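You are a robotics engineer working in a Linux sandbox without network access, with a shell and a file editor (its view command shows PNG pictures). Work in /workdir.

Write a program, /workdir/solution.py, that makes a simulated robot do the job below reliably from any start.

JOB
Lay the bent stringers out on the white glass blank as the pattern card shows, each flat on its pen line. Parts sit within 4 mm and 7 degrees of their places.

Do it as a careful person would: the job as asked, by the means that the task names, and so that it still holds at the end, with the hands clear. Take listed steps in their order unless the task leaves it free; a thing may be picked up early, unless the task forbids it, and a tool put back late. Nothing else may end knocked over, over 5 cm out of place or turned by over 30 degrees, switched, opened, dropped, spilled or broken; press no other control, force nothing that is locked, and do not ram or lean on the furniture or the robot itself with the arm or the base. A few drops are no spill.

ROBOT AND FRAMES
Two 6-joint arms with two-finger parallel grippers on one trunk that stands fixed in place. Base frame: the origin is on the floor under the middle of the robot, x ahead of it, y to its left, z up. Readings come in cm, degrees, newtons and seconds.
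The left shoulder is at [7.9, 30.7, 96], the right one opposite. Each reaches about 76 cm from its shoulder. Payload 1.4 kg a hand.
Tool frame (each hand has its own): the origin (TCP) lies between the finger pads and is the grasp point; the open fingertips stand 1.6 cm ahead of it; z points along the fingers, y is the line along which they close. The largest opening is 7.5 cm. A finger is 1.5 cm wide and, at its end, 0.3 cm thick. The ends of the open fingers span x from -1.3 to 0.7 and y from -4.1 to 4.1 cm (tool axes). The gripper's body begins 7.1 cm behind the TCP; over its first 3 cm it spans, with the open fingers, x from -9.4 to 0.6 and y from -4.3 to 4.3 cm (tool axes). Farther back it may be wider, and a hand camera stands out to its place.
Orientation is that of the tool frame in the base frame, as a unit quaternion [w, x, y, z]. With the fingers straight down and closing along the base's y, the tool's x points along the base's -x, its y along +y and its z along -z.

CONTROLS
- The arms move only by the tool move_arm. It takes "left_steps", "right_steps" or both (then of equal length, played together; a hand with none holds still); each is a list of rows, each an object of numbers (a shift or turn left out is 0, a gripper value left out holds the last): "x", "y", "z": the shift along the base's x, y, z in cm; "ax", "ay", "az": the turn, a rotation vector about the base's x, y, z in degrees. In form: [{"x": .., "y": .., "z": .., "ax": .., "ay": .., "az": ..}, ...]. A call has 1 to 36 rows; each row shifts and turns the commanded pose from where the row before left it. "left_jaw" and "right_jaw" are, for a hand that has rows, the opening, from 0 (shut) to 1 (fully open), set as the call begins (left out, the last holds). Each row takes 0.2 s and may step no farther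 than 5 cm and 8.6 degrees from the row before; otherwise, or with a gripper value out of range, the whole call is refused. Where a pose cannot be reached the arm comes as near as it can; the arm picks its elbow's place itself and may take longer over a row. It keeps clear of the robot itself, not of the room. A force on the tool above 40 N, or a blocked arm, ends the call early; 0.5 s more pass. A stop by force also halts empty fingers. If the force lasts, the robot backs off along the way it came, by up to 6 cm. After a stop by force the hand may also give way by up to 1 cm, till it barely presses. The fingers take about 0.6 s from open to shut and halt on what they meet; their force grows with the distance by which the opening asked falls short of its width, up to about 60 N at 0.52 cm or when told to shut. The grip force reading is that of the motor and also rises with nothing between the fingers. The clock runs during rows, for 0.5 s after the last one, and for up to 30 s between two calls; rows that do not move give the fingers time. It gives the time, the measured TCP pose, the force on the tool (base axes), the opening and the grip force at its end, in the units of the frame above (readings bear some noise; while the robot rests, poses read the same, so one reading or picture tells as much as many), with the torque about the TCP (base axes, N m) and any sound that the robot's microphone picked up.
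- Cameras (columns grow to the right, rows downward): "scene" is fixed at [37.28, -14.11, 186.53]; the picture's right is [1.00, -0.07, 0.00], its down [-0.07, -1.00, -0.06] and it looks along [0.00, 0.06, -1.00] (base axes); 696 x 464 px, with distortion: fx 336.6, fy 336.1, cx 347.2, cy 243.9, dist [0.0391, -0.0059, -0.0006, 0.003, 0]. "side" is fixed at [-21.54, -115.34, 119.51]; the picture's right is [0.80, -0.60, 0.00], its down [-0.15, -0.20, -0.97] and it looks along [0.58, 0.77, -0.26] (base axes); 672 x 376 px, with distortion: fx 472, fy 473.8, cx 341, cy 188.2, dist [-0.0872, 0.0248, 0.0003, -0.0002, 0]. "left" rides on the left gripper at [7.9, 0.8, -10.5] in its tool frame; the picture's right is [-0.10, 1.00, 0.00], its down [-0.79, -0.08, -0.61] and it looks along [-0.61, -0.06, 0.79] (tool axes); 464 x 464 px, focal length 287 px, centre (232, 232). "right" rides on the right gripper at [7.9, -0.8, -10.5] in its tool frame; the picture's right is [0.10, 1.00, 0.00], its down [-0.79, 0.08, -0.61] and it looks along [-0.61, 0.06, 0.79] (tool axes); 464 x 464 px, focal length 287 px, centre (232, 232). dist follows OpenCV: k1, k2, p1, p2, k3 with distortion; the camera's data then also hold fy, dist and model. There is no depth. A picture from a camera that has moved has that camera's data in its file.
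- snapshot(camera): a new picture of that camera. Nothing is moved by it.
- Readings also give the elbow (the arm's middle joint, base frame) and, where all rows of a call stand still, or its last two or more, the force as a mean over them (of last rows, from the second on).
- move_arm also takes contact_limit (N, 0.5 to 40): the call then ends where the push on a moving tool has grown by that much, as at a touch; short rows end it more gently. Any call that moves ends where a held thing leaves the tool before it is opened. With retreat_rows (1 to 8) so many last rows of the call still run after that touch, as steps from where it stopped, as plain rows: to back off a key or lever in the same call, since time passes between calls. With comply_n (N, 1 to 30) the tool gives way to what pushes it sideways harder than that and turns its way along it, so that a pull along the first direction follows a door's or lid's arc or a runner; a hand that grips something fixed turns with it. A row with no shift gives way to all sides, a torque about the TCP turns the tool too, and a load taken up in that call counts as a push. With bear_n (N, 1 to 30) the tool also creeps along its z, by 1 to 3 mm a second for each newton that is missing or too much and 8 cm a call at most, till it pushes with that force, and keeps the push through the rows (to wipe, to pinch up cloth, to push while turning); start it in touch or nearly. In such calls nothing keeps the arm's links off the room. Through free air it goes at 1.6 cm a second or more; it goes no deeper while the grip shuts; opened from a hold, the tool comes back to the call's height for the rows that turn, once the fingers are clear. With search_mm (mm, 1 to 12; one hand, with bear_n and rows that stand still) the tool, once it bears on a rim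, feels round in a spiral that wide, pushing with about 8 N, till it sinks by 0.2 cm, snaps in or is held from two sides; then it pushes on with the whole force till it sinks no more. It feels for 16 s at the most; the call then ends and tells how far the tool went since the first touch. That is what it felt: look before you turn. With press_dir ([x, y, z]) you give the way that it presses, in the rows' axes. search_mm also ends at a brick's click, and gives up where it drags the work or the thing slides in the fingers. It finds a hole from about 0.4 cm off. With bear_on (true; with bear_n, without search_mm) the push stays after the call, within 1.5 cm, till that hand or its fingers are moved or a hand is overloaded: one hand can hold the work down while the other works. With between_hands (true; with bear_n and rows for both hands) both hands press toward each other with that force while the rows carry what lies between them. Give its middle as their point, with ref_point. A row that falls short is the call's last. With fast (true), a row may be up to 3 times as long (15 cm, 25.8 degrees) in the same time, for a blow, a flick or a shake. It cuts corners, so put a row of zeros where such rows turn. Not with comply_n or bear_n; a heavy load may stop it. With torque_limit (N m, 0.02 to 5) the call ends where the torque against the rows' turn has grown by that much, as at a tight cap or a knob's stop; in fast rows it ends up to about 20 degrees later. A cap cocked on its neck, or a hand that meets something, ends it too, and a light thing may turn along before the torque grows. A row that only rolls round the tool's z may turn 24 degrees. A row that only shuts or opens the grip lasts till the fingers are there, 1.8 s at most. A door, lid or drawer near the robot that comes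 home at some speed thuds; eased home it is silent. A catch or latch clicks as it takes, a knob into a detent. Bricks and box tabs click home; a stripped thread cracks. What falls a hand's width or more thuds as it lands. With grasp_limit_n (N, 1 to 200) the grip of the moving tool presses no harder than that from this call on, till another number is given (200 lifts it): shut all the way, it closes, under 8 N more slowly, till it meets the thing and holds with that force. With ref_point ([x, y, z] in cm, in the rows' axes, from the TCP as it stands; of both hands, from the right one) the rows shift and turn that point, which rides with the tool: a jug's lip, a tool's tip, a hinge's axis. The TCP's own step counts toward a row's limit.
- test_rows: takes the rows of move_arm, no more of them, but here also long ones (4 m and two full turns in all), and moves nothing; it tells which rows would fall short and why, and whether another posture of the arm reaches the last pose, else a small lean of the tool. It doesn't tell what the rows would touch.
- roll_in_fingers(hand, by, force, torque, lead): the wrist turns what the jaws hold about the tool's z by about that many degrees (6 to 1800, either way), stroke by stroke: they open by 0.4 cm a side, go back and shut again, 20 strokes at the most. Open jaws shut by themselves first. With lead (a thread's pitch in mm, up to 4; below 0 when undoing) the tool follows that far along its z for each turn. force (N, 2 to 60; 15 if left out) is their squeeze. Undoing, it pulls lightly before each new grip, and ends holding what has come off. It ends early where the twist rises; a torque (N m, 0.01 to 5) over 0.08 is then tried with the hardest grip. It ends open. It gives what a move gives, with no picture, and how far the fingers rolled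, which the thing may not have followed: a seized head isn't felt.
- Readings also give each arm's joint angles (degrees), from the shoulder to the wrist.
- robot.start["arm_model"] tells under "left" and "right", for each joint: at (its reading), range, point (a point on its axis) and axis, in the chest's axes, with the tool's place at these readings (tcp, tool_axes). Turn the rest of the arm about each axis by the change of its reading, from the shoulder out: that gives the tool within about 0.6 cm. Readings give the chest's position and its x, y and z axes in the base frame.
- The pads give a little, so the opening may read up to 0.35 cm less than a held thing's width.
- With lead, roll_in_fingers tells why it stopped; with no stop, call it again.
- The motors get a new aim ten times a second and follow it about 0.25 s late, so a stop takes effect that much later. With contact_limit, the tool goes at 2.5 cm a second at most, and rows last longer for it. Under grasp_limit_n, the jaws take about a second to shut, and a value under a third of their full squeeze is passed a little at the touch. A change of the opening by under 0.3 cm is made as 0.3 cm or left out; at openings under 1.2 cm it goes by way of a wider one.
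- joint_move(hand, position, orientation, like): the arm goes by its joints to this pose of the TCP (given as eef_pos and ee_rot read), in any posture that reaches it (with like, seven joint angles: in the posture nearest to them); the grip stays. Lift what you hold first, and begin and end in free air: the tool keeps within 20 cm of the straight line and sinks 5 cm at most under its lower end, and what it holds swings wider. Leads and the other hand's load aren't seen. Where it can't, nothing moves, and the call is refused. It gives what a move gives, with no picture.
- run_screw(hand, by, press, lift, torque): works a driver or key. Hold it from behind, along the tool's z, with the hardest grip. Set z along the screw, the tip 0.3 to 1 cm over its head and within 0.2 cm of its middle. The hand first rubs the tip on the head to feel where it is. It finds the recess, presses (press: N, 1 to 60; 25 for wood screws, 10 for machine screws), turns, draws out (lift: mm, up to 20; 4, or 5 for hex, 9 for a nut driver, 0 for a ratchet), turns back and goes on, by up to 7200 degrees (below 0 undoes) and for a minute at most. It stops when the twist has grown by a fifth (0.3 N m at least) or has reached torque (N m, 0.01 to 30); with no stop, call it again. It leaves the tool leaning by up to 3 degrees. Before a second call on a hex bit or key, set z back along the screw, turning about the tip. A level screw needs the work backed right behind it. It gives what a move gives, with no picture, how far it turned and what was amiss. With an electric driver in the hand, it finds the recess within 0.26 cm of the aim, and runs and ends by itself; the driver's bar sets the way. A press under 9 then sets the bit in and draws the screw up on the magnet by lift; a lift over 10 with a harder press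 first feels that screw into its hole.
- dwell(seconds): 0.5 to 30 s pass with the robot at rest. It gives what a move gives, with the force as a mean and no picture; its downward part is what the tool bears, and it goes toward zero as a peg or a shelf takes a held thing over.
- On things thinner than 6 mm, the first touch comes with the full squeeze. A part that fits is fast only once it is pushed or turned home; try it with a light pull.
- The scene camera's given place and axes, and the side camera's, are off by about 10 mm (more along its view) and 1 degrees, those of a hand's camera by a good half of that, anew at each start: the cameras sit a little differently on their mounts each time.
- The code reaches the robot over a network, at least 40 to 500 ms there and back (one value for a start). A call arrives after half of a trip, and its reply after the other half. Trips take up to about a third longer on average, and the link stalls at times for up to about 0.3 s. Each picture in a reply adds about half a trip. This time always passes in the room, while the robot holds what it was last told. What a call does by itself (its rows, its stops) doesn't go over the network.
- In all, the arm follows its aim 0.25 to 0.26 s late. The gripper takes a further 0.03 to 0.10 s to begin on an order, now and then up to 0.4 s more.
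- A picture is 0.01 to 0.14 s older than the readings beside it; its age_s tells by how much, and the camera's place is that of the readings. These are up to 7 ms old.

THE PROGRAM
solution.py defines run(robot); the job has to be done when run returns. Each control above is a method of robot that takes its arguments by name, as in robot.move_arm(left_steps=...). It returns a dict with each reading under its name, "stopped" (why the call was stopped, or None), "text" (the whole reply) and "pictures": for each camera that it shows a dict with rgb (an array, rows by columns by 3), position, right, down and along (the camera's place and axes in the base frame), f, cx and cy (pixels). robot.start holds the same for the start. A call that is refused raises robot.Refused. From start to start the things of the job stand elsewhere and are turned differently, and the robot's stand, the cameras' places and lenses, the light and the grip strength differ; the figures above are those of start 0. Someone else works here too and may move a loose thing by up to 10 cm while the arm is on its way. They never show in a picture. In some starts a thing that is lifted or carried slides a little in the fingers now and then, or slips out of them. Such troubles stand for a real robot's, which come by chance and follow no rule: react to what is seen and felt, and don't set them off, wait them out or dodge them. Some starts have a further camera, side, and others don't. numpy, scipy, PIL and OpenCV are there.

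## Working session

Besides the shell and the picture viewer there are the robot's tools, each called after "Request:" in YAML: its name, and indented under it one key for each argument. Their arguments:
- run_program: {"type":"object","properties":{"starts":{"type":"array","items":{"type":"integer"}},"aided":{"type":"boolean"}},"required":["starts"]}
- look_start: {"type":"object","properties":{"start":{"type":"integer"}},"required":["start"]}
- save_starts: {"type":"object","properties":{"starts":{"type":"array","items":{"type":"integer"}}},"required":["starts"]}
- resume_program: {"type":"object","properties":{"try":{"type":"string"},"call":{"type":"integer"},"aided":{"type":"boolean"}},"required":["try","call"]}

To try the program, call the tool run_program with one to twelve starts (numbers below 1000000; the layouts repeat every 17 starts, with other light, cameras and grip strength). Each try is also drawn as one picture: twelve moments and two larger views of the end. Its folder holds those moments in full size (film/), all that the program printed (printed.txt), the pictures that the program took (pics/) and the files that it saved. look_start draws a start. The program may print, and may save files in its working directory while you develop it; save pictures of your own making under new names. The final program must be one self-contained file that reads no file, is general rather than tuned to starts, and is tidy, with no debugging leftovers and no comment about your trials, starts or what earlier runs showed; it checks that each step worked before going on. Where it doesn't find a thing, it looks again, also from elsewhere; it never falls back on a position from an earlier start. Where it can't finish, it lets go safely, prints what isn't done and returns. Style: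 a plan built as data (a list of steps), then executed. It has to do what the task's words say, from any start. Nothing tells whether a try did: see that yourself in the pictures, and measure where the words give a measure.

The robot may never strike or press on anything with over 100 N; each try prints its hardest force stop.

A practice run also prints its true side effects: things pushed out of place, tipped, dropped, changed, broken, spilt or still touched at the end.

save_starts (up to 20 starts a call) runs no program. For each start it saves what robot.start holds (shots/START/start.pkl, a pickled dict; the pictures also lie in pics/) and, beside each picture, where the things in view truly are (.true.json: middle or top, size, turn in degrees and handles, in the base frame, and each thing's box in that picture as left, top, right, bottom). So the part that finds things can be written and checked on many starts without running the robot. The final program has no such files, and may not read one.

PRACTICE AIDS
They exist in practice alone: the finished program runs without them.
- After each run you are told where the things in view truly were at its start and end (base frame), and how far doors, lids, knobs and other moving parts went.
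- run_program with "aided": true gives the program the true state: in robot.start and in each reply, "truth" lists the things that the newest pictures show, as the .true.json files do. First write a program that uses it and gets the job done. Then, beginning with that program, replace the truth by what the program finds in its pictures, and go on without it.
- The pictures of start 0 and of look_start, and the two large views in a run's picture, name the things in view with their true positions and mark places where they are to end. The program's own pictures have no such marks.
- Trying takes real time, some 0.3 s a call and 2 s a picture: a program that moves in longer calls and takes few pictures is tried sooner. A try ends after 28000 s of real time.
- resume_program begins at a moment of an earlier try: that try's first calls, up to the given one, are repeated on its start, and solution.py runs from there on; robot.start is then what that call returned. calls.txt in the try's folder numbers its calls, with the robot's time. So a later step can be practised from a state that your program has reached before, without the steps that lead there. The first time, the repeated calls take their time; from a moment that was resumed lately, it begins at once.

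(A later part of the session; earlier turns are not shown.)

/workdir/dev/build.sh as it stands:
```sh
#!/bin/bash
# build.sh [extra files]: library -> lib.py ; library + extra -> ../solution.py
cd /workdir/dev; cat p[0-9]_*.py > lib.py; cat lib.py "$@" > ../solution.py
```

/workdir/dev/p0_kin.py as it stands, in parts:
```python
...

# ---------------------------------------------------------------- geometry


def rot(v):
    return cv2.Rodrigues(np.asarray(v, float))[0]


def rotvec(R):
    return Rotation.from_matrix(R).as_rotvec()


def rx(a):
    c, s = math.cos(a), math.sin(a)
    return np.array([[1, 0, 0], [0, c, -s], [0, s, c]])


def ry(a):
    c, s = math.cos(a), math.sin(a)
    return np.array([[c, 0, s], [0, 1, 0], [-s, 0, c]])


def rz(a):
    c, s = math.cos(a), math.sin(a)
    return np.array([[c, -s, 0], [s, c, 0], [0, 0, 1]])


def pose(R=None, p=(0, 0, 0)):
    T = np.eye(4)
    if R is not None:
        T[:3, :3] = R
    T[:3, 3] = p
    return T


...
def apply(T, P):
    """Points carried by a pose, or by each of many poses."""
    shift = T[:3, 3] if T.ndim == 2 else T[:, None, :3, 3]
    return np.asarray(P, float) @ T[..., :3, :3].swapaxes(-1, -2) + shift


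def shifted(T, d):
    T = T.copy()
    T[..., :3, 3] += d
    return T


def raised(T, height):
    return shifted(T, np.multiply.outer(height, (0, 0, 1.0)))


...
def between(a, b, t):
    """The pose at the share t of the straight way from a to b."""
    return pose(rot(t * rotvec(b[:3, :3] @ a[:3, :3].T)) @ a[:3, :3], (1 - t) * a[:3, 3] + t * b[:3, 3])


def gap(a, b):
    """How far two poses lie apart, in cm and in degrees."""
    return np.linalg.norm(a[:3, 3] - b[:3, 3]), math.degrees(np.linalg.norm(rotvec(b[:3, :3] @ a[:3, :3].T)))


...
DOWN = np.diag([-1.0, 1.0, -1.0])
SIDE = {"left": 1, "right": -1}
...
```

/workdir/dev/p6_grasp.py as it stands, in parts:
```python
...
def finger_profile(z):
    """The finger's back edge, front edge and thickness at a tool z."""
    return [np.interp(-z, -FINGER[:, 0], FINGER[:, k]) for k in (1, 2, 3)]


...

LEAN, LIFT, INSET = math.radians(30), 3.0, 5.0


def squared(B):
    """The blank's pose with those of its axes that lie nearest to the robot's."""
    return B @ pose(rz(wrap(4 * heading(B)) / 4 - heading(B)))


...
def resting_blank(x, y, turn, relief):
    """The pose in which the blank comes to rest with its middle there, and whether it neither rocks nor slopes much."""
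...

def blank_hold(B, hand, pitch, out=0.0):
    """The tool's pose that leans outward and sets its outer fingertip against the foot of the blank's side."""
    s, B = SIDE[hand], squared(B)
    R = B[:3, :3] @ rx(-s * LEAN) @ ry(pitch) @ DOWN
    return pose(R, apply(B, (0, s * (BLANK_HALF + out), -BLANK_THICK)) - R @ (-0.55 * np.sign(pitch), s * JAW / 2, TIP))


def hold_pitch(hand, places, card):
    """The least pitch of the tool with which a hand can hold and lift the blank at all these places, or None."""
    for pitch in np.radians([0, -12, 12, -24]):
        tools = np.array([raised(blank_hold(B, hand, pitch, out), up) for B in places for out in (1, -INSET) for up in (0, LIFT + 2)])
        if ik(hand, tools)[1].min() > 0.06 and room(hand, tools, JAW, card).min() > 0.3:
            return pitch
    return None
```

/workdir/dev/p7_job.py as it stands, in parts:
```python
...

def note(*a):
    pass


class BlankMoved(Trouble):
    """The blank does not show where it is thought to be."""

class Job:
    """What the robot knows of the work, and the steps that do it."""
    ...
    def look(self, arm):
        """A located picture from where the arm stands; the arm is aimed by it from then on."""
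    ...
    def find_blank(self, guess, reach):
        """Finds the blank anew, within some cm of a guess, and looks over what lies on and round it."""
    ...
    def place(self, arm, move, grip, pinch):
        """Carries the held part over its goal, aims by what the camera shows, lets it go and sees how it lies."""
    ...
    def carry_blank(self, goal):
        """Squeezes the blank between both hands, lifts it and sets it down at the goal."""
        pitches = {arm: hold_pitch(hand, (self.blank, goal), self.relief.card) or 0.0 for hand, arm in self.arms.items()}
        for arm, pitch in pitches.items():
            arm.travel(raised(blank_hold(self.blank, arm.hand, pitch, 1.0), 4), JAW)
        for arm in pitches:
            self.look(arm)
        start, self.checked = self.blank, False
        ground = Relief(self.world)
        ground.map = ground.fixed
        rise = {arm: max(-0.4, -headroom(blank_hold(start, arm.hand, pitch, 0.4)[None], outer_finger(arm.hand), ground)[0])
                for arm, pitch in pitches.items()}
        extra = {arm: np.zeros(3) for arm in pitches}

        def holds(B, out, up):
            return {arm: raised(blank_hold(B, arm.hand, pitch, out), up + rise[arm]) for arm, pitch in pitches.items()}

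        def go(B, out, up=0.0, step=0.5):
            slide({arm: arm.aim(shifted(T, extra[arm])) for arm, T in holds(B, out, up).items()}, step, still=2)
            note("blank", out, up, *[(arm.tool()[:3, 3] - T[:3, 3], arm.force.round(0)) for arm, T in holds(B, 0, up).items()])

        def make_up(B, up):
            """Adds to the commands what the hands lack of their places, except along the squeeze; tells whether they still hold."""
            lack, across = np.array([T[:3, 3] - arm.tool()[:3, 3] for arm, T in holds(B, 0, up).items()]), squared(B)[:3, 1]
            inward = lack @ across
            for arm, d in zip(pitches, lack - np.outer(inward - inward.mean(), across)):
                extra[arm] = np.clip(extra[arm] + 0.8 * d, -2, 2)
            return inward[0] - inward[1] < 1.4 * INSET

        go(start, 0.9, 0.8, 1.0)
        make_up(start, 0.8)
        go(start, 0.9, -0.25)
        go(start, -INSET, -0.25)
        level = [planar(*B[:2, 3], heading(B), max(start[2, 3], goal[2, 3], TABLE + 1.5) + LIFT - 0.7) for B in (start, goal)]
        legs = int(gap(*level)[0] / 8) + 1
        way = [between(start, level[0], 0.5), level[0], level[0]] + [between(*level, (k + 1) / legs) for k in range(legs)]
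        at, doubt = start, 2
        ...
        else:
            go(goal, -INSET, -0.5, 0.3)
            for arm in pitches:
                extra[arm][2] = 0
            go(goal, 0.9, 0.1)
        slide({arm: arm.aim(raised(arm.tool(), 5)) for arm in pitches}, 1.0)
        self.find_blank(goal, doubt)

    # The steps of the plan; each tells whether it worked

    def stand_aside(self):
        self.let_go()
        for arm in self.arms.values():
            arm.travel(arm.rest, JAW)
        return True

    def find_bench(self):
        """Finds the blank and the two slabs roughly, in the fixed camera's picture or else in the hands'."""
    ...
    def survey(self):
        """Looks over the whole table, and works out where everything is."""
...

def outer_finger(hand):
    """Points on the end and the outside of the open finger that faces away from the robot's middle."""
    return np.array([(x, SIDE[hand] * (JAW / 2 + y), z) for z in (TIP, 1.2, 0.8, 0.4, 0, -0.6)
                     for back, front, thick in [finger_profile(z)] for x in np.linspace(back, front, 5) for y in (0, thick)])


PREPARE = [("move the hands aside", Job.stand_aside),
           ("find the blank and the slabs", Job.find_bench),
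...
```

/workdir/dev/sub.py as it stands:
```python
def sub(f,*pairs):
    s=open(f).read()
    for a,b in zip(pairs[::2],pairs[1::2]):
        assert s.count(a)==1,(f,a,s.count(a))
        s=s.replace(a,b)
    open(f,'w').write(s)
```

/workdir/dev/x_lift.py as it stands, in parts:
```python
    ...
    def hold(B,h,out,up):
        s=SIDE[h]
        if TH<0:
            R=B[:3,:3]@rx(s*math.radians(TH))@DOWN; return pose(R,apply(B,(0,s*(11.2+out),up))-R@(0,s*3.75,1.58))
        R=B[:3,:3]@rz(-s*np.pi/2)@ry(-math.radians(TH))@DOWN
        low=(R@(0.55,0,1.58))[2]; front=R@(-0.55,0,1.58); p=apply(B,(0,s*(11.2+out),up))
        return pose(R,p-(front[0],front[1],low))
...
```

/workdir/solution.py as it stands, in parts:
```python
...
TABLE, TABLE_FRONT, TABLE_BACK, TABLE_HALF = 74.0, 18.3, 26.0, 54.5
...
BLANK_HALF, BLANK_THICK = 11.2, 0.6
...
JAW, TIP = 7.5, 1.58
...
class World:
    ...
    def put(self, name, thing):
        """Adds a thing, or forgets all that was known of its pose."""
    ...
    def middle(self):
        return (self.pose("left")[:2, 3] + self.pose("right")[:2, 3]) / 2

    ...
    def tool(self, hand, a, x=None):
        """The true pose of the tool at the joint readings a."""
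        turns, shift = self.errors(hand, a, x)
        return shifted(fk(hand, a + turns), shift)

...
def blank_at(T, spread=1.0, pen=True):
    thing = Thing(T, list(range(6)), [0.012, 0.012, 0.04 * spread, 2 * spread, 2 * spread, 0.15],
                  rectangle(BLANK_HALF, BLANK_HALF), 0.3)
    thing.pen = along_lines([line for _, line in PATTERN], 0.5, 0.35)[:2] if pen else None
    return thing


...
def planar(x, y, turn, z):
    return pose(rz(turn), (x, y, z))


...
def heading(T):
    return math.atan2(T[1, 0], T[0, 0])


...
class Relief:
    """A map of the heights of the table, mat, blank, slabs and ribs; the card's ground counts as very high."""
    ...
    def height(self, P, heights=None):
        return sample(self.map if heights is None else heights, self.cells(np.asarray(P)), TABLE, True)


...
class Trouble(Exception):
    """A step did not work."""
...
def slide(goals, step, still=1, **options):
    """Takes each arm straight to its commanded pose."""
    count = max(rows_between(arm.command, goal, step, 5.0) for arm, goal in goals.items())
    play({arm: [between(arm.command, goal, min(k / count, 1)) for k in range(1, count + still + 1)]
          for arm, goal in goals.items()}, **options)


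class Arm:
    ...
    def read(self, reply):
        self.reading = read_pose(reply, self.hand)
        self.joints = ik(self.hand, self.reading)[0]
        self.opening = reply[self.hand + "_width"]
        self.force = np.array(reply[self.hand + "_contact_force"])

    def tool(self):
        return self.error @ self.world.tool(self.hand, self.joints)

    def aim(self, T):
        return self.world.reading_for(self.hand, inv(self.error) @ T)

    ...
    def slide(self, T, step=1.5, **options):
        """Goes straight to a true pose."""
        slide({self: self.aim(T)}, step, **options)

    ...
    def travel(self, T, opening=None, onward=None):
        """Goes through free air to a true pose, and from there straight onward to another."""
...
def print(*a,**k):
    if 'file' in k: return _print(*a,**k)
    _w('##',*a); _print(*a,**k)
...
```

```bash
cd /workdir/dev && ls; cat x_lift.py; cat replay.py; ps aux | grep python | head; nproc; ls -la /tmp/rp
```

```text
004_start10.pkl
004_start6.pkl
__pycache__
bak
build.sh
common.py
dbg.py
devlib.py
kin0.py
lib.py
old_p4.txt
p0_kin.py
p1_model.py
p2_view.py
p3_world.py
p4_parts.py
p5_arm.py
p6_grasp.py
p7_job.py
probe1.py
probe2.py
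probe3.py
probe4.py
r.py
replay.py
s.py
sub.py
t1.py
t10.py
t11.py
t12.py
t13.py
t14.py
t15.py
t16.py
t17.py
t18.py
t19.py
t2.py
t20.py
t21.py
t22.py
t23.py
t24.py
t25.py
t26.py
t27.py
t28.py
t29.py
t3.py
t30.py
t31.py
t32.py
t4.py
t40.py
t41.py
t42.py
t43.py
t44.py
t45.py
t5.py
t6.py
t7.py
t8.py
t9.py
tr.sh
v.py
x_beam.py
x_lift.py
import sys; sys.path.insert(0,'/workdir/dev')
from devlib import *
TH=20; SQ=1.3
def both(robot,arms,paths,**o):
    n=len(paths[0])
    for f in range(0,n,36):
        rows={}
        for m,p in zip(arms,paths):
            q=[m.command]+p[f:f+36]; rows[m.hand+'_steps']=[row(a,b) for a,b in zip(q,q[1:])]; m.command=q[-1]
        r=robot.move_arm(**rows,**o)
        for m in arms: m.read(r)
        if r['stopped']: print('STOP',r['stopped'])
    return r
def run(robot):
    W,V,L=world_of('/workdir/runs/009_start2'); B=W.pose('blank'); B=planar(*B[:2,3],wrap(4*heading(B))/4,74.2)
    arms=[Arm(robot,W,h) for h in SIDE]; ims=[]
    def tr():
        r=robot.snapshot(camera='scene'); T=r['truth']; T=T if isinstance(T,list) else T['things']
        x=[t for t in T if 'blank' in t['name']][0]; return x['centre'],x['yaw'],x['tilt']
    def hold(B,h,out,up):
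        s=SIDE[h]
        if TH<0:
            R=B[:3,:3]@rx(s*math.radians(TH))@DOWN; return pose(R,apply(B,(0,s*(11.2+out),up))-R@(0,s*3.75,1.58))
        R=B[:3,:3]@rz(-s*np.pi/2)@ry(-math.radians(TH))@DOWN
        low=(R@(0.55,0,1.58))[2]; front=R@(-0.55,0,1.58); p=apply(B,(0,s*(11.2+out),up))
        return pose(R,p-(front[0],front[1],low))
    def go(B,out,up,step,tag):
        goals=[m.aim(hold(B,m.hand,out,up)) for m in arms]; n=max(len(line_path(m.command,g,step)) for m,g in zip(arms,goals))
        paths=[[pose(rot(rotvec(g[:3,:3]@m.command[:3,:3].T)*t)@m.command[:3,:3],m.command[:3,3]*(1-t)+g[:3,3]*t) for t in np.linspace(0,1,n+1)[1:]]+[g]*2 for m,g in zip(arms,goals)]
        both(robot,arms,paths); (tag in('squeeze','lift','carry','up')) and print(tag,*[(m.tool()[:3,3]-hold(B,m.hand,0,0)[:3,3],m.force.round(0)) for m in arms],tr())
    global TH,SQ
    for TH,SQ in ((-14,3.2),(-24,3.2)):
        c,y,_=tr(); B=planar(c[0],c[1],math.radians(y),74.2)
        print('TH',TH)
        for m in arms:
            T=hold(B,m.hand,1,5); print(ik(m.hand,T)[1],np.degrees(ik(m.hand,T)[0])); m.travel(T,opening=7.5)
        go(B,1,-.3,1,'down'); go(B,-SQ,-.3,.4,'squeeze'); ims+=[m.picture().rgb for m in arms]
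        go(shifted(B,(0,0,3.0)),-SQ,0,.4,'lift'); ims+=[m.picture().rgb for m in arms]
        go(shifted(B,(-8,0,3.0)),-SQ,0,1,'carry')
        go(shifted(B,(0,0,3.0)),-SQ,0,1,'back'); go(B,-SQ,0,.4,'set'); go(B,1,.2,.4,'free'); go(B,1,6,1.5,'up')
    sheet([cv2.resize(i,(348,348),interpolation=cv2.INTER_AREA) for i in ims],4,'sheet.png')
"""replay.py run [last call]: feeds a run's recorded replies to its own solution.py; dumps every locate's inputs."""
import sys,os,glob,pickle,importlib.util,numpy as np,cv2,copy
from multiprocessing import Pool
class Stop(BaseException): pass
class Robot:
    class Refused(Exception): pass
    def __init__(s,run,last):
        s.start,s.R=pickle.load(open(run+'/replies.pkl','rb')); s.n=0; s.last=min(last,len(s.R)); s.bad=0
        s.pics=sorted((f for f in glob.glob(run+'/pics/*.png') if not os.path.basename(f).startswith('000')),key=lambda f:int(os.path.basename(f).split('_')[0]))
    def __getattr__(s,k):
        def f(**o):
            if s.n>=s.last or s.R[s.n][0]!=k: raise Stop(f'{s.n} {k}')
            r=copy.deepcopy(s.R[s.n][2]); s.n+=1
            if k=='snapshot':
                s.file=s.pics.pop(0); p=r['pictures'][o['camera']]; p['rgb']=cv2.imread(s.file)[...,::-1].copy(); s.pic={**p,'rgb':s.file,'call':s.n}
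            return r
        return f
def load(path):
    spec=importlib.util.spec_from_file_location('lib',path); m=importlib.util.module_from_spec(spec); sys.modules['lib']=m; spec.loader.exec_module(m); return m
def job(name):
    cv2.setNumThreads(1)
    run='/workdir/runs/'+name; os.makedirs('/tmp/rp/'+name,exist_ok=True); os.chdir('/tmp/rp/'+name)
    sys.stdout=open('out.txt','w')
    m=load(run+'/solution.py'); rb=Robot(run,10**6); ev=[]
    pic,loc,put,bw=m.Arm.picture,m.Job.locate,m.World.put,m.build_world
    def picture(self):
        v=pic(self); v.src=dict(pic=rb.pic,hand=v.hand,opening=v.opening); return v
    def locate(self,view):
        rods=[(p.kind,m.inv(self.blank)@p.T,p.T,p.stale) for p in self.parts]
        W=self.world; before=dict(x=W.x.copy(),P=W.P.copy(),blank=W.things['blank'].base.copy())
        ok=loc(self,view); ev.append(dict(view.src,rods=rods,ok=ok,T=view.T,B=W.pose('blank'),before=before,n=rb.n)); return ok
    def build(world,views):
        ev.append(dict(survey=[v.src for v in views],layout={n:world.pose(n) for n in world.things},mounts=world.nominal)); bw(world,views)
        ev[-1]['world']=pickle.dumps(world)
    m.Arm.picture,m.Job.locate,m.build_world=picture,locate,build
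    try: m.run(rb); res='end'
    except Stop as e: res=f'stop {e}'
    pickle.dump(ev,open('/tmp/rp/'+name+'.pkl','wb')); sys.stdout=sys.__stdout__
    return f'{name} {res} of {len(rb.R)}, {len(ev)} events'
if __name__=='__main__':
    with Pool(2,maxtasksperchild=1) as p:
        for s in p.imap(job,sys.argv[1:]): print(s,flush=True)
agent     6390  0.0  0.0   4320  2656 ?        S    13:04   0:00 grep python
2
total 39628
drwxr-xr-x 8 agent agent     4096 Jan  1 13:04 .
drwxrwxrwt 6 root  root      4096 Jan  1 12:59 ..
drwxr-xr-x 2 agent agent     4096 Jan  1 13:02 019_start19
drwxr-xr-x 2 agent agent     4096 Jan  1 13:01 019_start23
-rw-r--r-- 1 agent agent 10241200 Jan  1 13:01 019_start23.pkl
drwxr-xr-x 2 agent agent     4096 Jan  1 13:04 019_start25
drwxr-xr-x 2 agent agent     4096 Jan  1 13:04 019_start27
-rw-r--r-- 1 agent agent 12582496 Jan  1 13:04 019_start27.pkl
drwxr-xr-x 2 agent agent     4096 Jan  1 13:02 019_start28
-rw-r--r-- 1 agent agent  7908608 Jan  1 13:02 019_start28.pkl
drwxr-xr-x 2 agent agent     4096 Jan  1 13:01 019_start32
-rw-r--r-- 1 agent agent  9808994 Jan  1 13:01 019_start32.pkl
```

```bash
cd /workdir/dev && cat sub.py && cp p*.py bak/ && python3 - <<'EOF'
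from sub import sub
sub('p6_grasp.py','''def blank_hold(B, hand, pitch, out=0.0):
    """The tool's pose that leans outward and sets its outer fingertip against the foot of the blank's side."""
    s, B = SIDE[hand], squared(B)
    R = B[:3, :3] @ rx(-s * LEAN) @ ry(pitch) @ DOWN
    return pose(R, apply(B, (0, s * (BLANK_HALF + out), -BLANK_THICK)) - R @ (-0.55 * np.sign(pitch), s * JAW / 2, TIP))
''','''def outer_tip(hand):
    """The middle of the end of the open finger that faces away from the robot's middle."""
    return np.array([-0.05, SIDE[hand] * JAW / 2, TIP])


def outer_finger(hand):
    """Points on the end and the outside of that finger."""
    return np.array([(x, SIDE[hand] * (JAW / 2 + y), z) for z in (TIP, 1.2, 0.8, 0.4, 0, -0.6)
                     for back, front, thick in [finger_profile(z)]
                     for x in np.linspace(back, front, 5) for y in (0, thick)])


def blank_hold(B, hand, pitch, out=0.0, turn=0.0):
    """The tool's pose that leans outward and sets its outer fingertip against the foot of the blank's side."""
    s, B = SIDE[hand], squared(B)
    R = B[:3, :3] @ rot((-s * LEAN, pitch, turn)) @ DOWN
    return pose(R, apply(B, (0, s * (BLANK_HALF + out), -BLANK_THICK)) - R @ outer_tip(hand))
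''')
s=open('p6_grasp.py').read()
s=s.replace("for pitch in np.radians([0, -12, 12, -24]):","for pitch in np.radians([0, -6, 6, -12, 12, -18, -24]):")
s+='''

class Clasp:
    """Both hands, with the blank between their outer fingers."""

    def __init__(self, pitches, start, relief):
        self.pitches, self.inset = pitches, 0.0
        self.shift, self.turn = {arm: np.zeros(3) for arm in pitches}, dict.fromkeys(pitches, 0.0)
        self.rise = {}
        for arm, pitch in pitches.items():
            P = apply(blank_hold(start, arm.hand, pitch, 0.4), outer_finger(arm.hand))
            self.rise[arm] = max(-0.4, (relief.height(P, relief.fixed) - P[:, 2]).max())

    def go(self, B, out, up=0.0, step=0.5):
        """Commands the fingertips to so far outside and above their places on the blank at B."""
        slide({arm: arm.aim(shifted(raised(blank_hold(B, arm.hand, pitch, out, self.turn[arm]), up + self.rise[arm]),
                                    self.shift[arm])) for arm, pitch in self.pitches.items()}, step, still=2)
        note("blank", round(out, 1), up, *[(-d, np.degrees(rotvec(squared(B)[:3, :3].T @ arm.tool()[:3, :3] @ DOWN)).round(0), arm.force.round(0)) for arm, d in zip(self.pitches, self.lacks(B, 0))])

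    def lacks(self, B, up):
        """What each fingertip lacks of its place."""
        return np.array([apply(raised(blank_hold(B, arm.hand, 0), up + self.rise[arm]), outer_tip(arm.hand))
                         - apply(arm.tool(), outer_tip(arm.hand)) for arm in self.pitches])

    def make_up(self, B, up=0.0, shares=(0.8, 0.8, 0.8)):
        """Adds to the commands what the hands lack, except for the squeeze; tells whether they still hold."""
        lacks, axes = self.lacks(B, up), squared(B)[:3, :3]
        inward = lacks @ axes[:, 1]
        for arm, lack in zip(self.pitches, lacks - np.outer(inward - inward.mean(), axes[:, 1])):
            self.shift[arm] = np.clip(self.shift[arm] + lack * shares, -2, (2, 2, 3))
            twisted = rotvec(axes.T @ arm.tool()[:3, :3] @ DOWN)[2]
            self.turn[arm] = np.clip(self.turn[arm] - TURN_GAIN * twisted, -0.2, 0.2)
        return inward[0] - inward[1] < 1.2 * self.inset

    def squeeze(self, B):
        """Closes in on the blank step by step, with the fingertips bearing only lightly on the table."""
        for _ in range(2):
            self.go(B, 0.9, 0.6, 1.0)
            self.make_up(B, 0.6)
        self.go(B, 0.9, -0.1)
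        for self.inset in np.arange(0.0, INSET + 0.1):
            self.go(B, -self.inset, -0.1)
            self.make_up(B, shares=(0.6, 0, 0))
            for arm in self.pitches:
                self.shift[arm][2] += max(0, arm.force[2] - 5) / 20
            if np.ptp([arm.force[1] for arm in self.pitches]) > 38:
                break

    def release(self, B):
        """Sets the blank down and takes the fingers off it."""
        self.go(B, -self.inset, -0.3, 0.3)
        for arm in self.pitches:
            self.shift[arm][2], self.turn[arm] = 0, 0
        self.go(B, 0.9, 0.1)
'''
s=s.replace("LEAN, LIFT, INSET = math.radians(30), 3.0, 5.0","LEAN, LIFT, INSET = math.radians(30), 3.0, 5.0\nTURN_GAIN = 0.7")
open('p6_grasp.py','w').write(s)
s=open('p7_job.py').read()
a=s.index("        start, self.checked = self.blank, False\n        ground = Relief"); b=s.index("    # The steps of the plan")
s=s[:a]+'''        start, self.checked = self.blank, False
        clasp, at, doubt = Clasp(pitches, start, Relief(self.world)), start, 7
        top = max(start[2, 3], goal[2, 3], TABLE + 1.5) + LIFT - 0.4
        level = [planar(*B[:2, 3], heading(B), top) for B in (start, goal)]
        legs = int(gap(*level)[0] / 8) + 1
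        way = [between(start, level[0], 0.5), level[0]] + [between(*level, k / legs) for k in range(legs + 1)]
        try:
            clasp.squeeze(start)
            for B in way + [level[1], raised(goal, 0.8)]:
                clasp.go(B, -clasp.inset, step=1.0 if gap(at, B)[0] > 4 else 0.4)
                if not clasp.make_up(B):
                    raise Trouble("the blank slipped from the hands")
                at = B
            clasp.release(goal)
            doubt = 2
        except Trouble as trouble:
            print("Trouble:", trouble)
            goal = resting_blank(*at[:2, 3], heading(at), self.relief)[0]
        slide({arm: raised(arm.reading, 4) for arm in pitches}, 1.0)
        self.find_blank(goal, doubt)

'''+s[b:]
a=s.index("def outer_finger(hand):"); b=s.index("PREPARE = ")
s=s[:a]+s[b:]
s=s.replace('''def note(*a):
    pass


''','')
open('p7_job.py','w').write(s)
sub('p0_kin.py','''# ---------------------------------------------------------------- geometry
''','''def note(*a):
    pass


# ---------------------------------------------------------------- geometry
''')
EOF
cat > x_tip.py <<'EOF'

# ---- experiment
def run(robot):
    global TURN_GAIN
    job=Job(robot)
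    job.stand_aside(); job.find_bench(); job.survey()
    def tr():
        r=robot.snapshot(camera='scene'); T=r['truth']; T=T if isinstance(T,list) else T['things']
        x=[t for t in T if 'blank' in t['name']][0]; return x['centre'],x['yaw'],x['tilt']
    print('start',tr(),job.blank[:3,3],[hold_pitch(h,(job.blank,),job.relief.card) for h in SIDE])
    B0=job.blank; c0,y0,_=tr()
    for gain,pitch,dx in ((.7,0,0),(.7,0,1),(.7,0,-1),(0,0,1),(0,0,-1),(.7,-12,0),(.7,-12,1),(.7,-12,-1),(0,-12,0),(.7,0,2),(.7,0,-2)):
        TURN_GAIN=gain
        c,y,_=tr(); B=shifted(B0,(c[0]-c0[0],c[1]-c0[1],0))@pose(rz(math.radians(y-y0)))
        job.world.put('blank',blank_at(B,0.1)); job.blank=B
        pitches={m:math.radians(pitch) for m in job.arms.values()}
        try:
            for m,p in pitches.items(): m.travel(raised(blank_hold(B,m.hand,p,1.0),4),JAW)
            for m in pitches: job.look(m)
            B=shifted(job.blank,(dx,0,0)); k=Clasp(pitches,B,Relief(job.world)); k.squeeze(B); out=[]
            for up in (1.5,3,3):
                k.go(raised(B,up),-k.inset,step=.4); ok=k.make_up(raised(B,up)); c,y,t=tr(); out.append((round(c[2],1),t,ok))
            for d in (6,0):
                k.go(shifted(B,(0,d,3)),-k.inset,step=1); k.make_up(shifted(B,(0,d,3)))
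            c,y,t=tr(); out.append((round(c[2],1),t))
            print(gain,pitch,dx,k.inset,out,np.degrees(list(k.turn.values())).round(1))
            k.go(raised(B,.8),-k.inset,step=.4); k.make_up(raised(B,.8)); k.release(B)
        except Trouble as e: print(gain,pitch,dx,e)
        slide({m: raised(m.reading, 4) for m in pitches}, 1.0)
_LOG=open('debug.txt','w'); np.set_printoptions(precision=1,suppress=True,linewidth=200)
def note(tag,*a):
    if tag=='blank': print(tag,*a,file=_LOG,flush=True)
EOF
cp ../solution.py bak/solution_019.py; ./build.sh x_tip.py; python3 -c "import ast;ast.parse(open('/workdir/solution.py').read())"; cat /tmp/replay.log
```

```text
def sub(f,*pairs):
    s=open(f).read()
    for a,b in zip(pairs[::2],pairs[1::2]):
        assert s.count(a)==1,(f,a,s.count(a))
        s=s.replace(a,b)
    open(f,'w').write(s)
019_start32 end of 584, 169 events
019_start23 end of 669, 181 events
019_start27 end of 909, 244 events
019_start28 end of 568, 112 events
019_start19 end of 842, 254 events
```

Request:
run_program:
  starts: [17,18]
  aided: true

```text
start 17: the program ran to its end; ended at 586 s after 382 calls; force stops 0; side effects: none; picture: runs/020_start17/film.png
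truly, at the start (base frame, cm): white glass blank middle [46.6, -11.2, 74.5], turned 168.0 degrees; long corner stringer middle [40.3, 14.1, 75.8], turned 152.0 degrees; long corner stringer middle [36.9, 15.8, 75.3], turned 2.0 degrees; long corner stringer middle [65.5, 16.4, 74.1], turned -91.0 degrees; long corner stringer middle [54.9, 21.6, 75.8], turned -40.0 degrees; hook stringer middle [41.8, 8.9, 75.8], turned -85.0 degrees; hook stringer middle [49.7, 9.5, 75.8], turned -85.0 degrees; short corner stringer middle [53.4, -39.0, 75.9], turned 149.0 degrees; short corner stringer middle [50.1, -46.2, 75.1], turned -160.0 degrees; short corner stringer middle [52.3, -46.4, 75.6], turned -117.0 degrees; short corner stringer middle [56.8, -40.2, 75.8], turned -62.0 degrees; square loop stringer middle [53.8, -22.9, 74.9], turned 54.0 degrees; square loop stringer middle [49.1, -37.6, 75.8], turned 134.0 degrees; zigzag stringer middle [49.4, -50.0, 75.8], turned -107.0 degrees; zigzag stringer middle [53.9, -51.4, 75.8], turned -107.0 degrees; matchbox middle [43.0, 55.0, 74.9], turned -20.0 degrees
truly, at the end (base frame, cm): white glass blank middle [46.5, 12.1, 74.4], turned 174.0 degrees; long corner stringer middle [43.4, 33.0, 75.8], turned 142.0 degrees; long corner stringer middle [31.8, 20.7, 74.1], turned 73.0 degrees; long corner stringer middle [65.5, 16.4, 74.1], turned -91.0 degrees; long corner stringer middle [59.0, 37.6, 75.8], turned -52.0 degrees; hook stringer middle [43.8, 27.6, 75.8], turned -96.0 degrees; hook stringer middle [49.8, 27.8, 75.5], turned -26.0 degrees; short corner stringer middle [53.4, -39.0, 75.9], turned 149.0 degrees; short corner stringer middle [50.1, -46.2, 75.1], turned -160.0 degrees; short corner stringer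 middle [52.3, -46.4, 75.6], turned -117.0 degrees; short corner stringer middle [56.8, -40.2, 75.8], turned -62.0 degrees; square loop stringer middle [55.2, 2.5, 74.9], turned 60.0 degrees; square loop stringer middle [49.1, -37.6, 75.8], turned 134.0 degrees; zigzag stringer middle [49.4, -50.0, 75.8], turned -107.0 degrees; zigzag stringer middle [53.9, -51.4, 75.8], turned -107.0 degrees; ribbed cooling slab middle [50.3, 34.2, 74.8], turned -96.0 degrees
start ([46.6, -11.2, 74.5], 168.0, 0) [ 46.5 -11.2  74.8] [np.float64(-0.20943951023931956), np.float64(0.0)]
0.7 0 0 5.0 [(75.3, 2, np.True_), (76.6, 6, np.True_), (77.2, 5, np.True_), (77.0, 12)] [ 0.1 -0.7]
0.7 0 1 5.0 [(74.8, 1, np.True_), (76.5, 9, np.True_), (76.9, 11, np.True_), (76.8, 12)] [ 0.5 -1.2]
0.7 0 -1 5.0 [(75.2, 1, np.True_), (76.8, 9, np.True_), (76.8, 12, np.True_), (74.5, 0)] [0.6 0. ]
0 0 1 5.0 [(74.8, 2, np.True_), (76.7, 4, np.True_), (76.7, 11, np.True_), (76.7, 12)] [0. 0.]
0 0 -1 5.0 [(74.9, 2, np.True_), (76.7, 2, np.True_), (76.9, 2, np.True_), (74.5, 0)] [0. 0.]
0.7 -12 0 5.0 [(75.1, 2, np.True_), (76.8, 5, np.True_), (76.9, 11, np.True_), (74.5, 0)] [0.5 0.4]
0.7 -12 1 5.0 [(75.0, 4, np.False_), (74.5, 0, np.False_), (74.5, 0, np.False_), (74.5, 0)] [0.5 0.5]
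0.7 -12 -1 5.0 [(74.8, 3, np.False_), (74.5, 0, np.False_), (74.5, 0, np.False_), (74.5, 0)] [0.3 0.6]
0 -12 0 5.0 [(74.5, 1, np.False_), (74.5, 1, np.False_), (74.5, 1, np.False_), (74.5, 1)] [0. 0.]
0.7 0 2 5.0 [(75.0, 3, np.False_), (75.8, 8, np.False_), (75.9, 8, np.False_), (74.4, 1)] [0.1 0.3]
0.7 0 -2 5.0 [(74.5, 1, np.False_), (74.4, 0, np.False_), (74.4, 0, np.False_), (74.4, 0)] [0.3 0.6]

start 18: the program ran to its end; ended at 753 s after 381 calls; force stops 0; side effects: none; picture: runs/020_start18/film.png
truly, at the start (base frame, cm): white glass blank middle [45.6, -1.1, 74.6], turned 5.0 degrees; long corner stringer middle [53.3, 31.8, 75.4], turned 53.0 degrees; long corner stringer middle [57.1, 12.6, 74.3], turned -3.0 degrees; long corner stringer middle [51.5, 26.0, 75.6], turned 28.0 degrees; long corner stringer middle [56.0, 36.4, 75.8], turned -36.0 degrees; hook stringer middle [43.8, 22.8, 75.8], turned -81.0 degrees; hook stringer middle [51.7, 24.0, 75.8], turned -81.0 degrees; short corner stringer middle [50.1, -43.3, 74.1], turned -171.0 degrees; short corner stringer middle [53.7, -22.9, 75.8], turned -55.0 degrees; square loop stringer middle [59.4, -5.1, 74.6], turned 48.0 degrees; square loop stringer middle [49.6, -19.8, 75.8], turned 86.0 degrees; zigzag stringer middle [47.5, -33.6, 75.8], turned -100.0 degrees; zigzag stringer middle [52.3, -34.4, 75.8], turned -100.0 degrees; ribbed cooling slab middle [48.5, 30.5, 74.8], turned -81.0 degrees; ribbed cooling slab middle [44.9, -28.1, 74.8], turned -100.0 degrees; pattern card middle [71.6, 1.7, 88.3], turned -91.0 degrees
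truly, at the end (base frame, cm): white glass blank middle [46.3, -1.2, 74.7], turned 20.0 degrees; long corner stringer middle [53.3, 31.8, 75.4], turned 53.0 degrees; long corner stringer middle [59.4, 16.5, 74.2], turned -6.0 degrees; long corner stringer middle [51.5, 26.0, 75.6], turned 28.0 degrees; long corner stringer middle [56.0, 36.4, 75.8], turned -36.0 degrees; hook stringer middle [43.8, 22.8, 75.8], turned -81.0 degrees; hook stringer middle [51.7, 24.0, 75.8], turned -81.0 degrees; short corner stringer middle [50.1, -43.3, 74.1], turned -171.0 degrees; short corner stringer middle [41.1, -12.8, 74.2], turned -36.0 degrees; short corner stringer middle [53.6, -22.9, 75.8], turned -55.0 degrees; square loop stringer middle [61.7, -9.4, 74.3], turned 1.0 degrees; square loop stringer middle [49.6, -19.9, 75.8], turned 86.0 degrees; zigzag stringer middle [47.5, -33.6, 75.8], turned -100.0 degrees; zigzag stringer middle [52.3, -34.4, 75.8], turned -100.0 degrees; ribbed cooling slab middle [44.9, -28.1, 74.8], turned -100.0 degrees; ribbed cooling slab middle [48.5, 30.5, 74.8], turned -81.0 degrees
start ([45.6, -1.1, 74.6], 5.0, 1) [45.6 -1.1 75. ] [np.float64(0.0), np.float64(0.0)]
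0.7 0 0 5.0 [(75.0, 0, np.True_), (77.1, 1, np.True_), (77.4, 0, np.True_), (77.6, 7)] [ 0.5 -0.6]
0.7 0 1 5.0 [(74.9, 1, np.True_), (77.0, 12, np.True_), (77.3, 14, np.True_), (77.3, 14)] [ 0.8 -0.8]
0.7 0 -1 5.0 [(75.0, 3, np.True_), (77.1, 13, np.True_), (77.4, 14, np.True_), (77.5, 14)] [-0.3  0.1]
0 0 1 5.0 [(74.8, 1, np.True_), (76.8, 12, np.True_), (77.1, 14, np.True_), (77.3, 14)] [0. 0.]
0 0 -1 5.0 [(75.1, 3, np.True_), (77.0, 12, np.True_), (77.4, 14, np.True_), (77.5, 14)] [0. 0.]
0.7 -12 0 5.0 [(75.1, 1, np.True_), (77.2, 1, np.True_), (77.5, 1, np.True_), (77.5, 5)] [-0.3  0.7]
0.7 -12 1 5.0 [(75.1, 2, np.True_), (77.2, 13, np.True_), (77.3, 14, np.True_), (77.3, 13)] [-0.1 -0. ]
0.7 -12 -1 5.0 [(75.1, 3, np.True_), (77.0, 12, np.True_), (77.3, 15, np.True_), (77.2, 11)] [-0.7  0.5]
0 -12 0 5.0 [(75.3, 1, np.True_), (77.2, 1, np.True_), (77.6, 0, np.True_), (77.4, 4)] [0. 0.]
0.7 0 2 5.0 [(74.9, 1, np.True_), (77.0, 3, np.True_), (77.0, 5, np.True_), (77.5, 15)] [ 0.7 -1.4]
0.7 0 -2 5.0 [(75.1, 2, np.True_), (76.9, 12, np.True_), (77.2, 14, np.True_), (77.4, 13)] [-0.8 -0.9]
```

```bash
cd /workdir/runs; for r in 013_start2 014_start2 015_start2; do echo == $r; cut -c1-260 $r/printed.txt | head -30; done; cat /tmp/replay.log; cat ../dev/t43.py
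```

```text
== 013_start2
0.5094856419184544 [-18.98  49.99 -18.7  -36.38 -19.37 -74.98]
0.7315276119925079 [ 19.97  43.59  -6.96 -45.31  18.09  63.81]
down (array([-0.07,  1.15,  0.2 ]), array([-1., -0.,  2.])) (array([-0.37, -1.14,  0.1 ]), array([-1.,  0.,  2.])) ([49.2, 0.0, 74.6], -5.0, 1)
squeeze (array([-0.09, -0.31,  0.01]), array([0., 5., 3.])) (array([-0.31,  0.25,  0.02]), array([-6., -7.,  3.])) ([49.2, 0.0, 74.7], -5.0, 1)
lift (array([-0.13, -1.08, -0.36]), array([ 2., -0., -2.])) (array([-0.02,  1.14, -0.29]), array([ 1., -0., -3.])) ([49.2, 0.0, 74.6], -5.0, 1)
carry (array([-0.23, -1.21,  0.12]), array([-5., -1.,  1.])) (array([-2.64, -0.89, -0.16]), array([-4., -4.,  1.])) ([49.2, 0.0, 74.6], -5.0, 1)
back (array([-0.36, -1.41,  0.2 ]), array([-6.,  2.,  1.])) (array([-0.24,  1.13, -0.18]), array([ 6.,  2., -1.])) ([49.2, 0.0, 74.6], -5.0, 1)
set (array([-0.49, -1.39,  0.62]), array([1., 1., 9.])) (array([-0.26,  1.23,  0.66]), array([ 1., -0.,  9.])) ([49.2, 0.0, 74.7], -5.0, 0)
free (array([-0.01,  0.77,  0.28]), array([ 2., -1.,  1.])) (array([-0.19, -0.68,  0.45]), array([-1.,  0.,  1.])) ([49.2, 0.0, 74.6], -5.0, 1)
up (array([-0.17,  0.89,  5.63]), array([ 0., -0., -2.])) (array([-0.36, -0.84,  5.72]), array([ 0.,  1., -2.])) ([49.2, 0.0, 74.6], -5.0, 1)
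== 014_start2
TH 20
0.5094856419184544 [-18.98  49.99 -18.7  -36.38 -19.37 -74.98]
0.7315276119925079 [ 19.97  43.59  -6.96 -45.31  18.09  63.81]
squeeze (array([-0.2 , -0.66, -0.  ]), array([-4., 12.,  6.])) (array([-0.51,  0.44, -0.03]), array([ -5., -13.,   8.])) ([49.2, -0.1, 74.7], -5.0, 0)
lift (array([-0.27, -3.01, -0.28]), array([ 1.,  0., -3.])) (array([ 0.21,  2.98, -0.25]), array([ 1., -0., -3.])) ([49.2, 0.9, 74.6], -6.0, 1)
carry (array([-0.61, -3.03, -0.04]), array([ 5., -2., -1.])) (array([-0.07,  3.28,  0.31]), array([-6., -3.,  1.])) ([49.2, 0.9, 74.6], -6.0, 1)
up (array([-0.17,  0.85,  5.84]), array([ 0., -1., -2.])) (array([-0.31, -0.77,  5.78]), array([ 1.,  1., -2.])) ([49.2, 0.9, 74.6], -6.0, 1)
TH 10
0.41932377619563116 [-22.75  52.92 -24.13 -31.89  -9.51 -71.83]
0.5783279035455752 [ 23.64  47.9  -14.84 -37.86   8.78  61.16]
squeeze (array([-0.59, -1.46,  0.45]), array([-5.,  7.,  7.])) (array([-0.24,  1.24,  0.07]), array([ -6., -10.,   3.])) ([49.2, 1.1, 74.7], -6.0, 1)
lift (array([-0.33, -2.97, -0.18]), array([ 0., -0., -2.])) (array([ 0.16,  3.05, -0.21]), array([ 1.,  0., -2.])) ([49.2, 2.3, 74.6], -8.0, 1)
carry (array([-0.63, -3.06, -0.01]), array([ 4., -2., -1.])) (array([0.14, 3.4 , 0.23]), array([-6., -5.,  0.])) ([49.2, 2.3, 74.6], -8.0, 1)
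up (array([-0.19,  0.9 ,  5.94]), array([ 0., -0., -2.])) (array([-0.47, -0.86,  5.76]), array([ 0.,  1., -2.])) ([49.2, 2.4, 74.6], -8.0, 1)
TH -12
0.11032568768104455 [-20.46  66.5  -49.68 -20.1  -11.55  15.96]
0.3043149747295786 [ 20.45  57.34 -31.96 -30.58  10.84 -25.78]
squeeze (array([-0.56, -1.58,  0.41]), array([0., 5., 9.])) (array([-0.17,  2.2 ,  0.01]), array([-7., -6.,  4.])) ([49.2, 2.3, 74.6], -8.0, 1)
lift (array([-0.27, -2.96,  0.31]), array([-1.,  1.,  2.])) (array([ 0.14,  3.06, -0.26]), array([-0., -1., -2.])) ([49.3, 2.3, 74.6], -8.0, 1)
carry (array([-0.55, -2.9 , -0.  ]), array([ 6., -1., -1.])) (array([0.18, 3.4 , 0.31]), array([-6., -5.,  0.])) ([49.3, 2.3, 74.6], -8.0, 1)
up (array([0.07, 0.81, 6.24]), array([-3.,  1., -1.])) (array([-0.41, -0.74,  5.78]), array([ 1.,  1., -2.])) ([49.2, 2.4, 74.6], -8.0, 1)
== 015_start2
TH -14
0.11974116456040747 [-19.73  65.95 -48.56 -21.02 -13.53  15.16]
0.3312942411697742 [ 19.77  56.35 -30.01 -32.3   12.69 -25.44]
squeeze (array([-0.24, -0.9 , -0.28]), array([-5., 11.,  3.])) (array([-0.53,  0.87, -0.21]), array([ -7., -11.,   5.])) ([49.2, 0.0, 74.6], -5.0, 1)
lift (array([-0.23, -0.77, -0.36]), array([-0.,  9., -2.])) (array([-0.48,  0.9 , -0.95]), array([-1., -8., -6.])) ([49.4, -0.1, 77.1], -6.0, 4)
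carry (array([-0.62, -2.9 , -0.06]), array([ 6., -2., -1.])) (array([-0.03,  2.96, -0.13]), array([ 4.,  2., -1.])) ([47.6, -0.4, 74.7], -2.0, 1)
up (array([-0.18,  0.87,  5.73]), array([ 1., -1., -2.])) (array([-0.36, -0.72,  5.69]), array([ 1.,  1., -2.])) ([47.6, -0.4, 74.7], -2.0, 1)
TH -24
0.3941317970894369 [-17.17  54.62 -25.75 -35.51 -23.11  16.53]
0.5176335124096795 [ 16.29  50.62 -18.23 -40.35  22.72 -19.89]
squeeze (array([-0.23, -1.05, -0.46]), array([-6., 11.,  5.])) (array([-0.44,  0.81, -0.31]), array([ -6., -12.,   9.])) ([47.6, -0.5, 74.7], -2.0, 1)
lift (array([-0.44, -0.99, -1.16]), array([ 1.,  7., -6.])) (array([-0.6 ,  0.88, -1.38]), array([ 0., -8., -7.])) ([47.3, -0.4, 76.5], -2.0, 1)
carry (array([-0.81, -0.85, -0.92]), array([ 6.,  5., -5.])) (array([-1.06,  0.82, -1.05]), array([ 5., -5., -5.])) ([38.9, -0.4, 76.8], -2.0, 1)
up (array([-0.01,  1.09,  5.83]), array([ 1., -1., -2.])) (array([-0.46, -0.78,  5.86]), array([ 0.,  1., -2.])) ([47.4, -0.3, 74.7], -3.0, 1)
019_start32 end of 584, 169 events
019_start23 end of 669, 181 events
019_start27 end of 909, 244 events
019_start28 end of 568, 112 events
019_start19 end of 842, 254 events
019_start25 end of 805, 234 events
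019_start17 end of 1266, 374 events
019_start18 end of 782, 208 events
018_start3 end of 489, 103 events
018_start9 end of 939, 280 events
from devlib import *
from multiprocessing import Pool
def fake(run):
    W,V,L=world_of(run)
    j=Job.__new__(Job); j.world=W; j.relief=Relief(W); j.blank=j.home=W.pose('blank'); j.unseen=apply(j.home,blank_grid(1.0))
    j.misses=[]; j.tries=[0]*14; j.parkings=0
    j.parts=pickle.load(open('/tmp/p_'+run.split('/')[-1]+'.pkl','rb'))[0]
    return j,L
def job(run):
    cv2.setNumThreads(1)
    j,L=fake(run)
    allp=j.parts
    j.parts=[p for p in allp if j.pinned(p)]
    s=f"{run[8:]} blank {j.blank[:3,3]} n {j.blank[:3,2]} head {np.degrees(heading(squared(j.blank))):.0f} pinned {[p.kind for p in j.parts]} n={len(allp)}"
    for k in range(3):
        t=time.time(); B=j.aside_pose(); t=time.time()-t
        if B is None: s+=f"\n   none t={t:.1f} unseen {len(j.unseen)}"; break
        n=len(j.unseen); j.unseen=j.unseen[beyond_blank(B,j.unseen)<1.5]
        s+=f"\n   {B[:3,3]} n {B[:3,2]} t={t:.1f} bares {n-len(j.unseen)}/{n} pitch {[np.degrees(hold_pitch(h,(j.blank,B),j.relief.card)).round() for h in SIDE]}"
        j.blank=B
    return s
if __name__=='__main__':
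    R=[r for r in runs_all() if len(sys.argv)<2 or r.split('start')[1] in sys.argv[1:]]
    with Pool(2) as p:
        for s in p.imap(job,R): print(s,flush=True)
```

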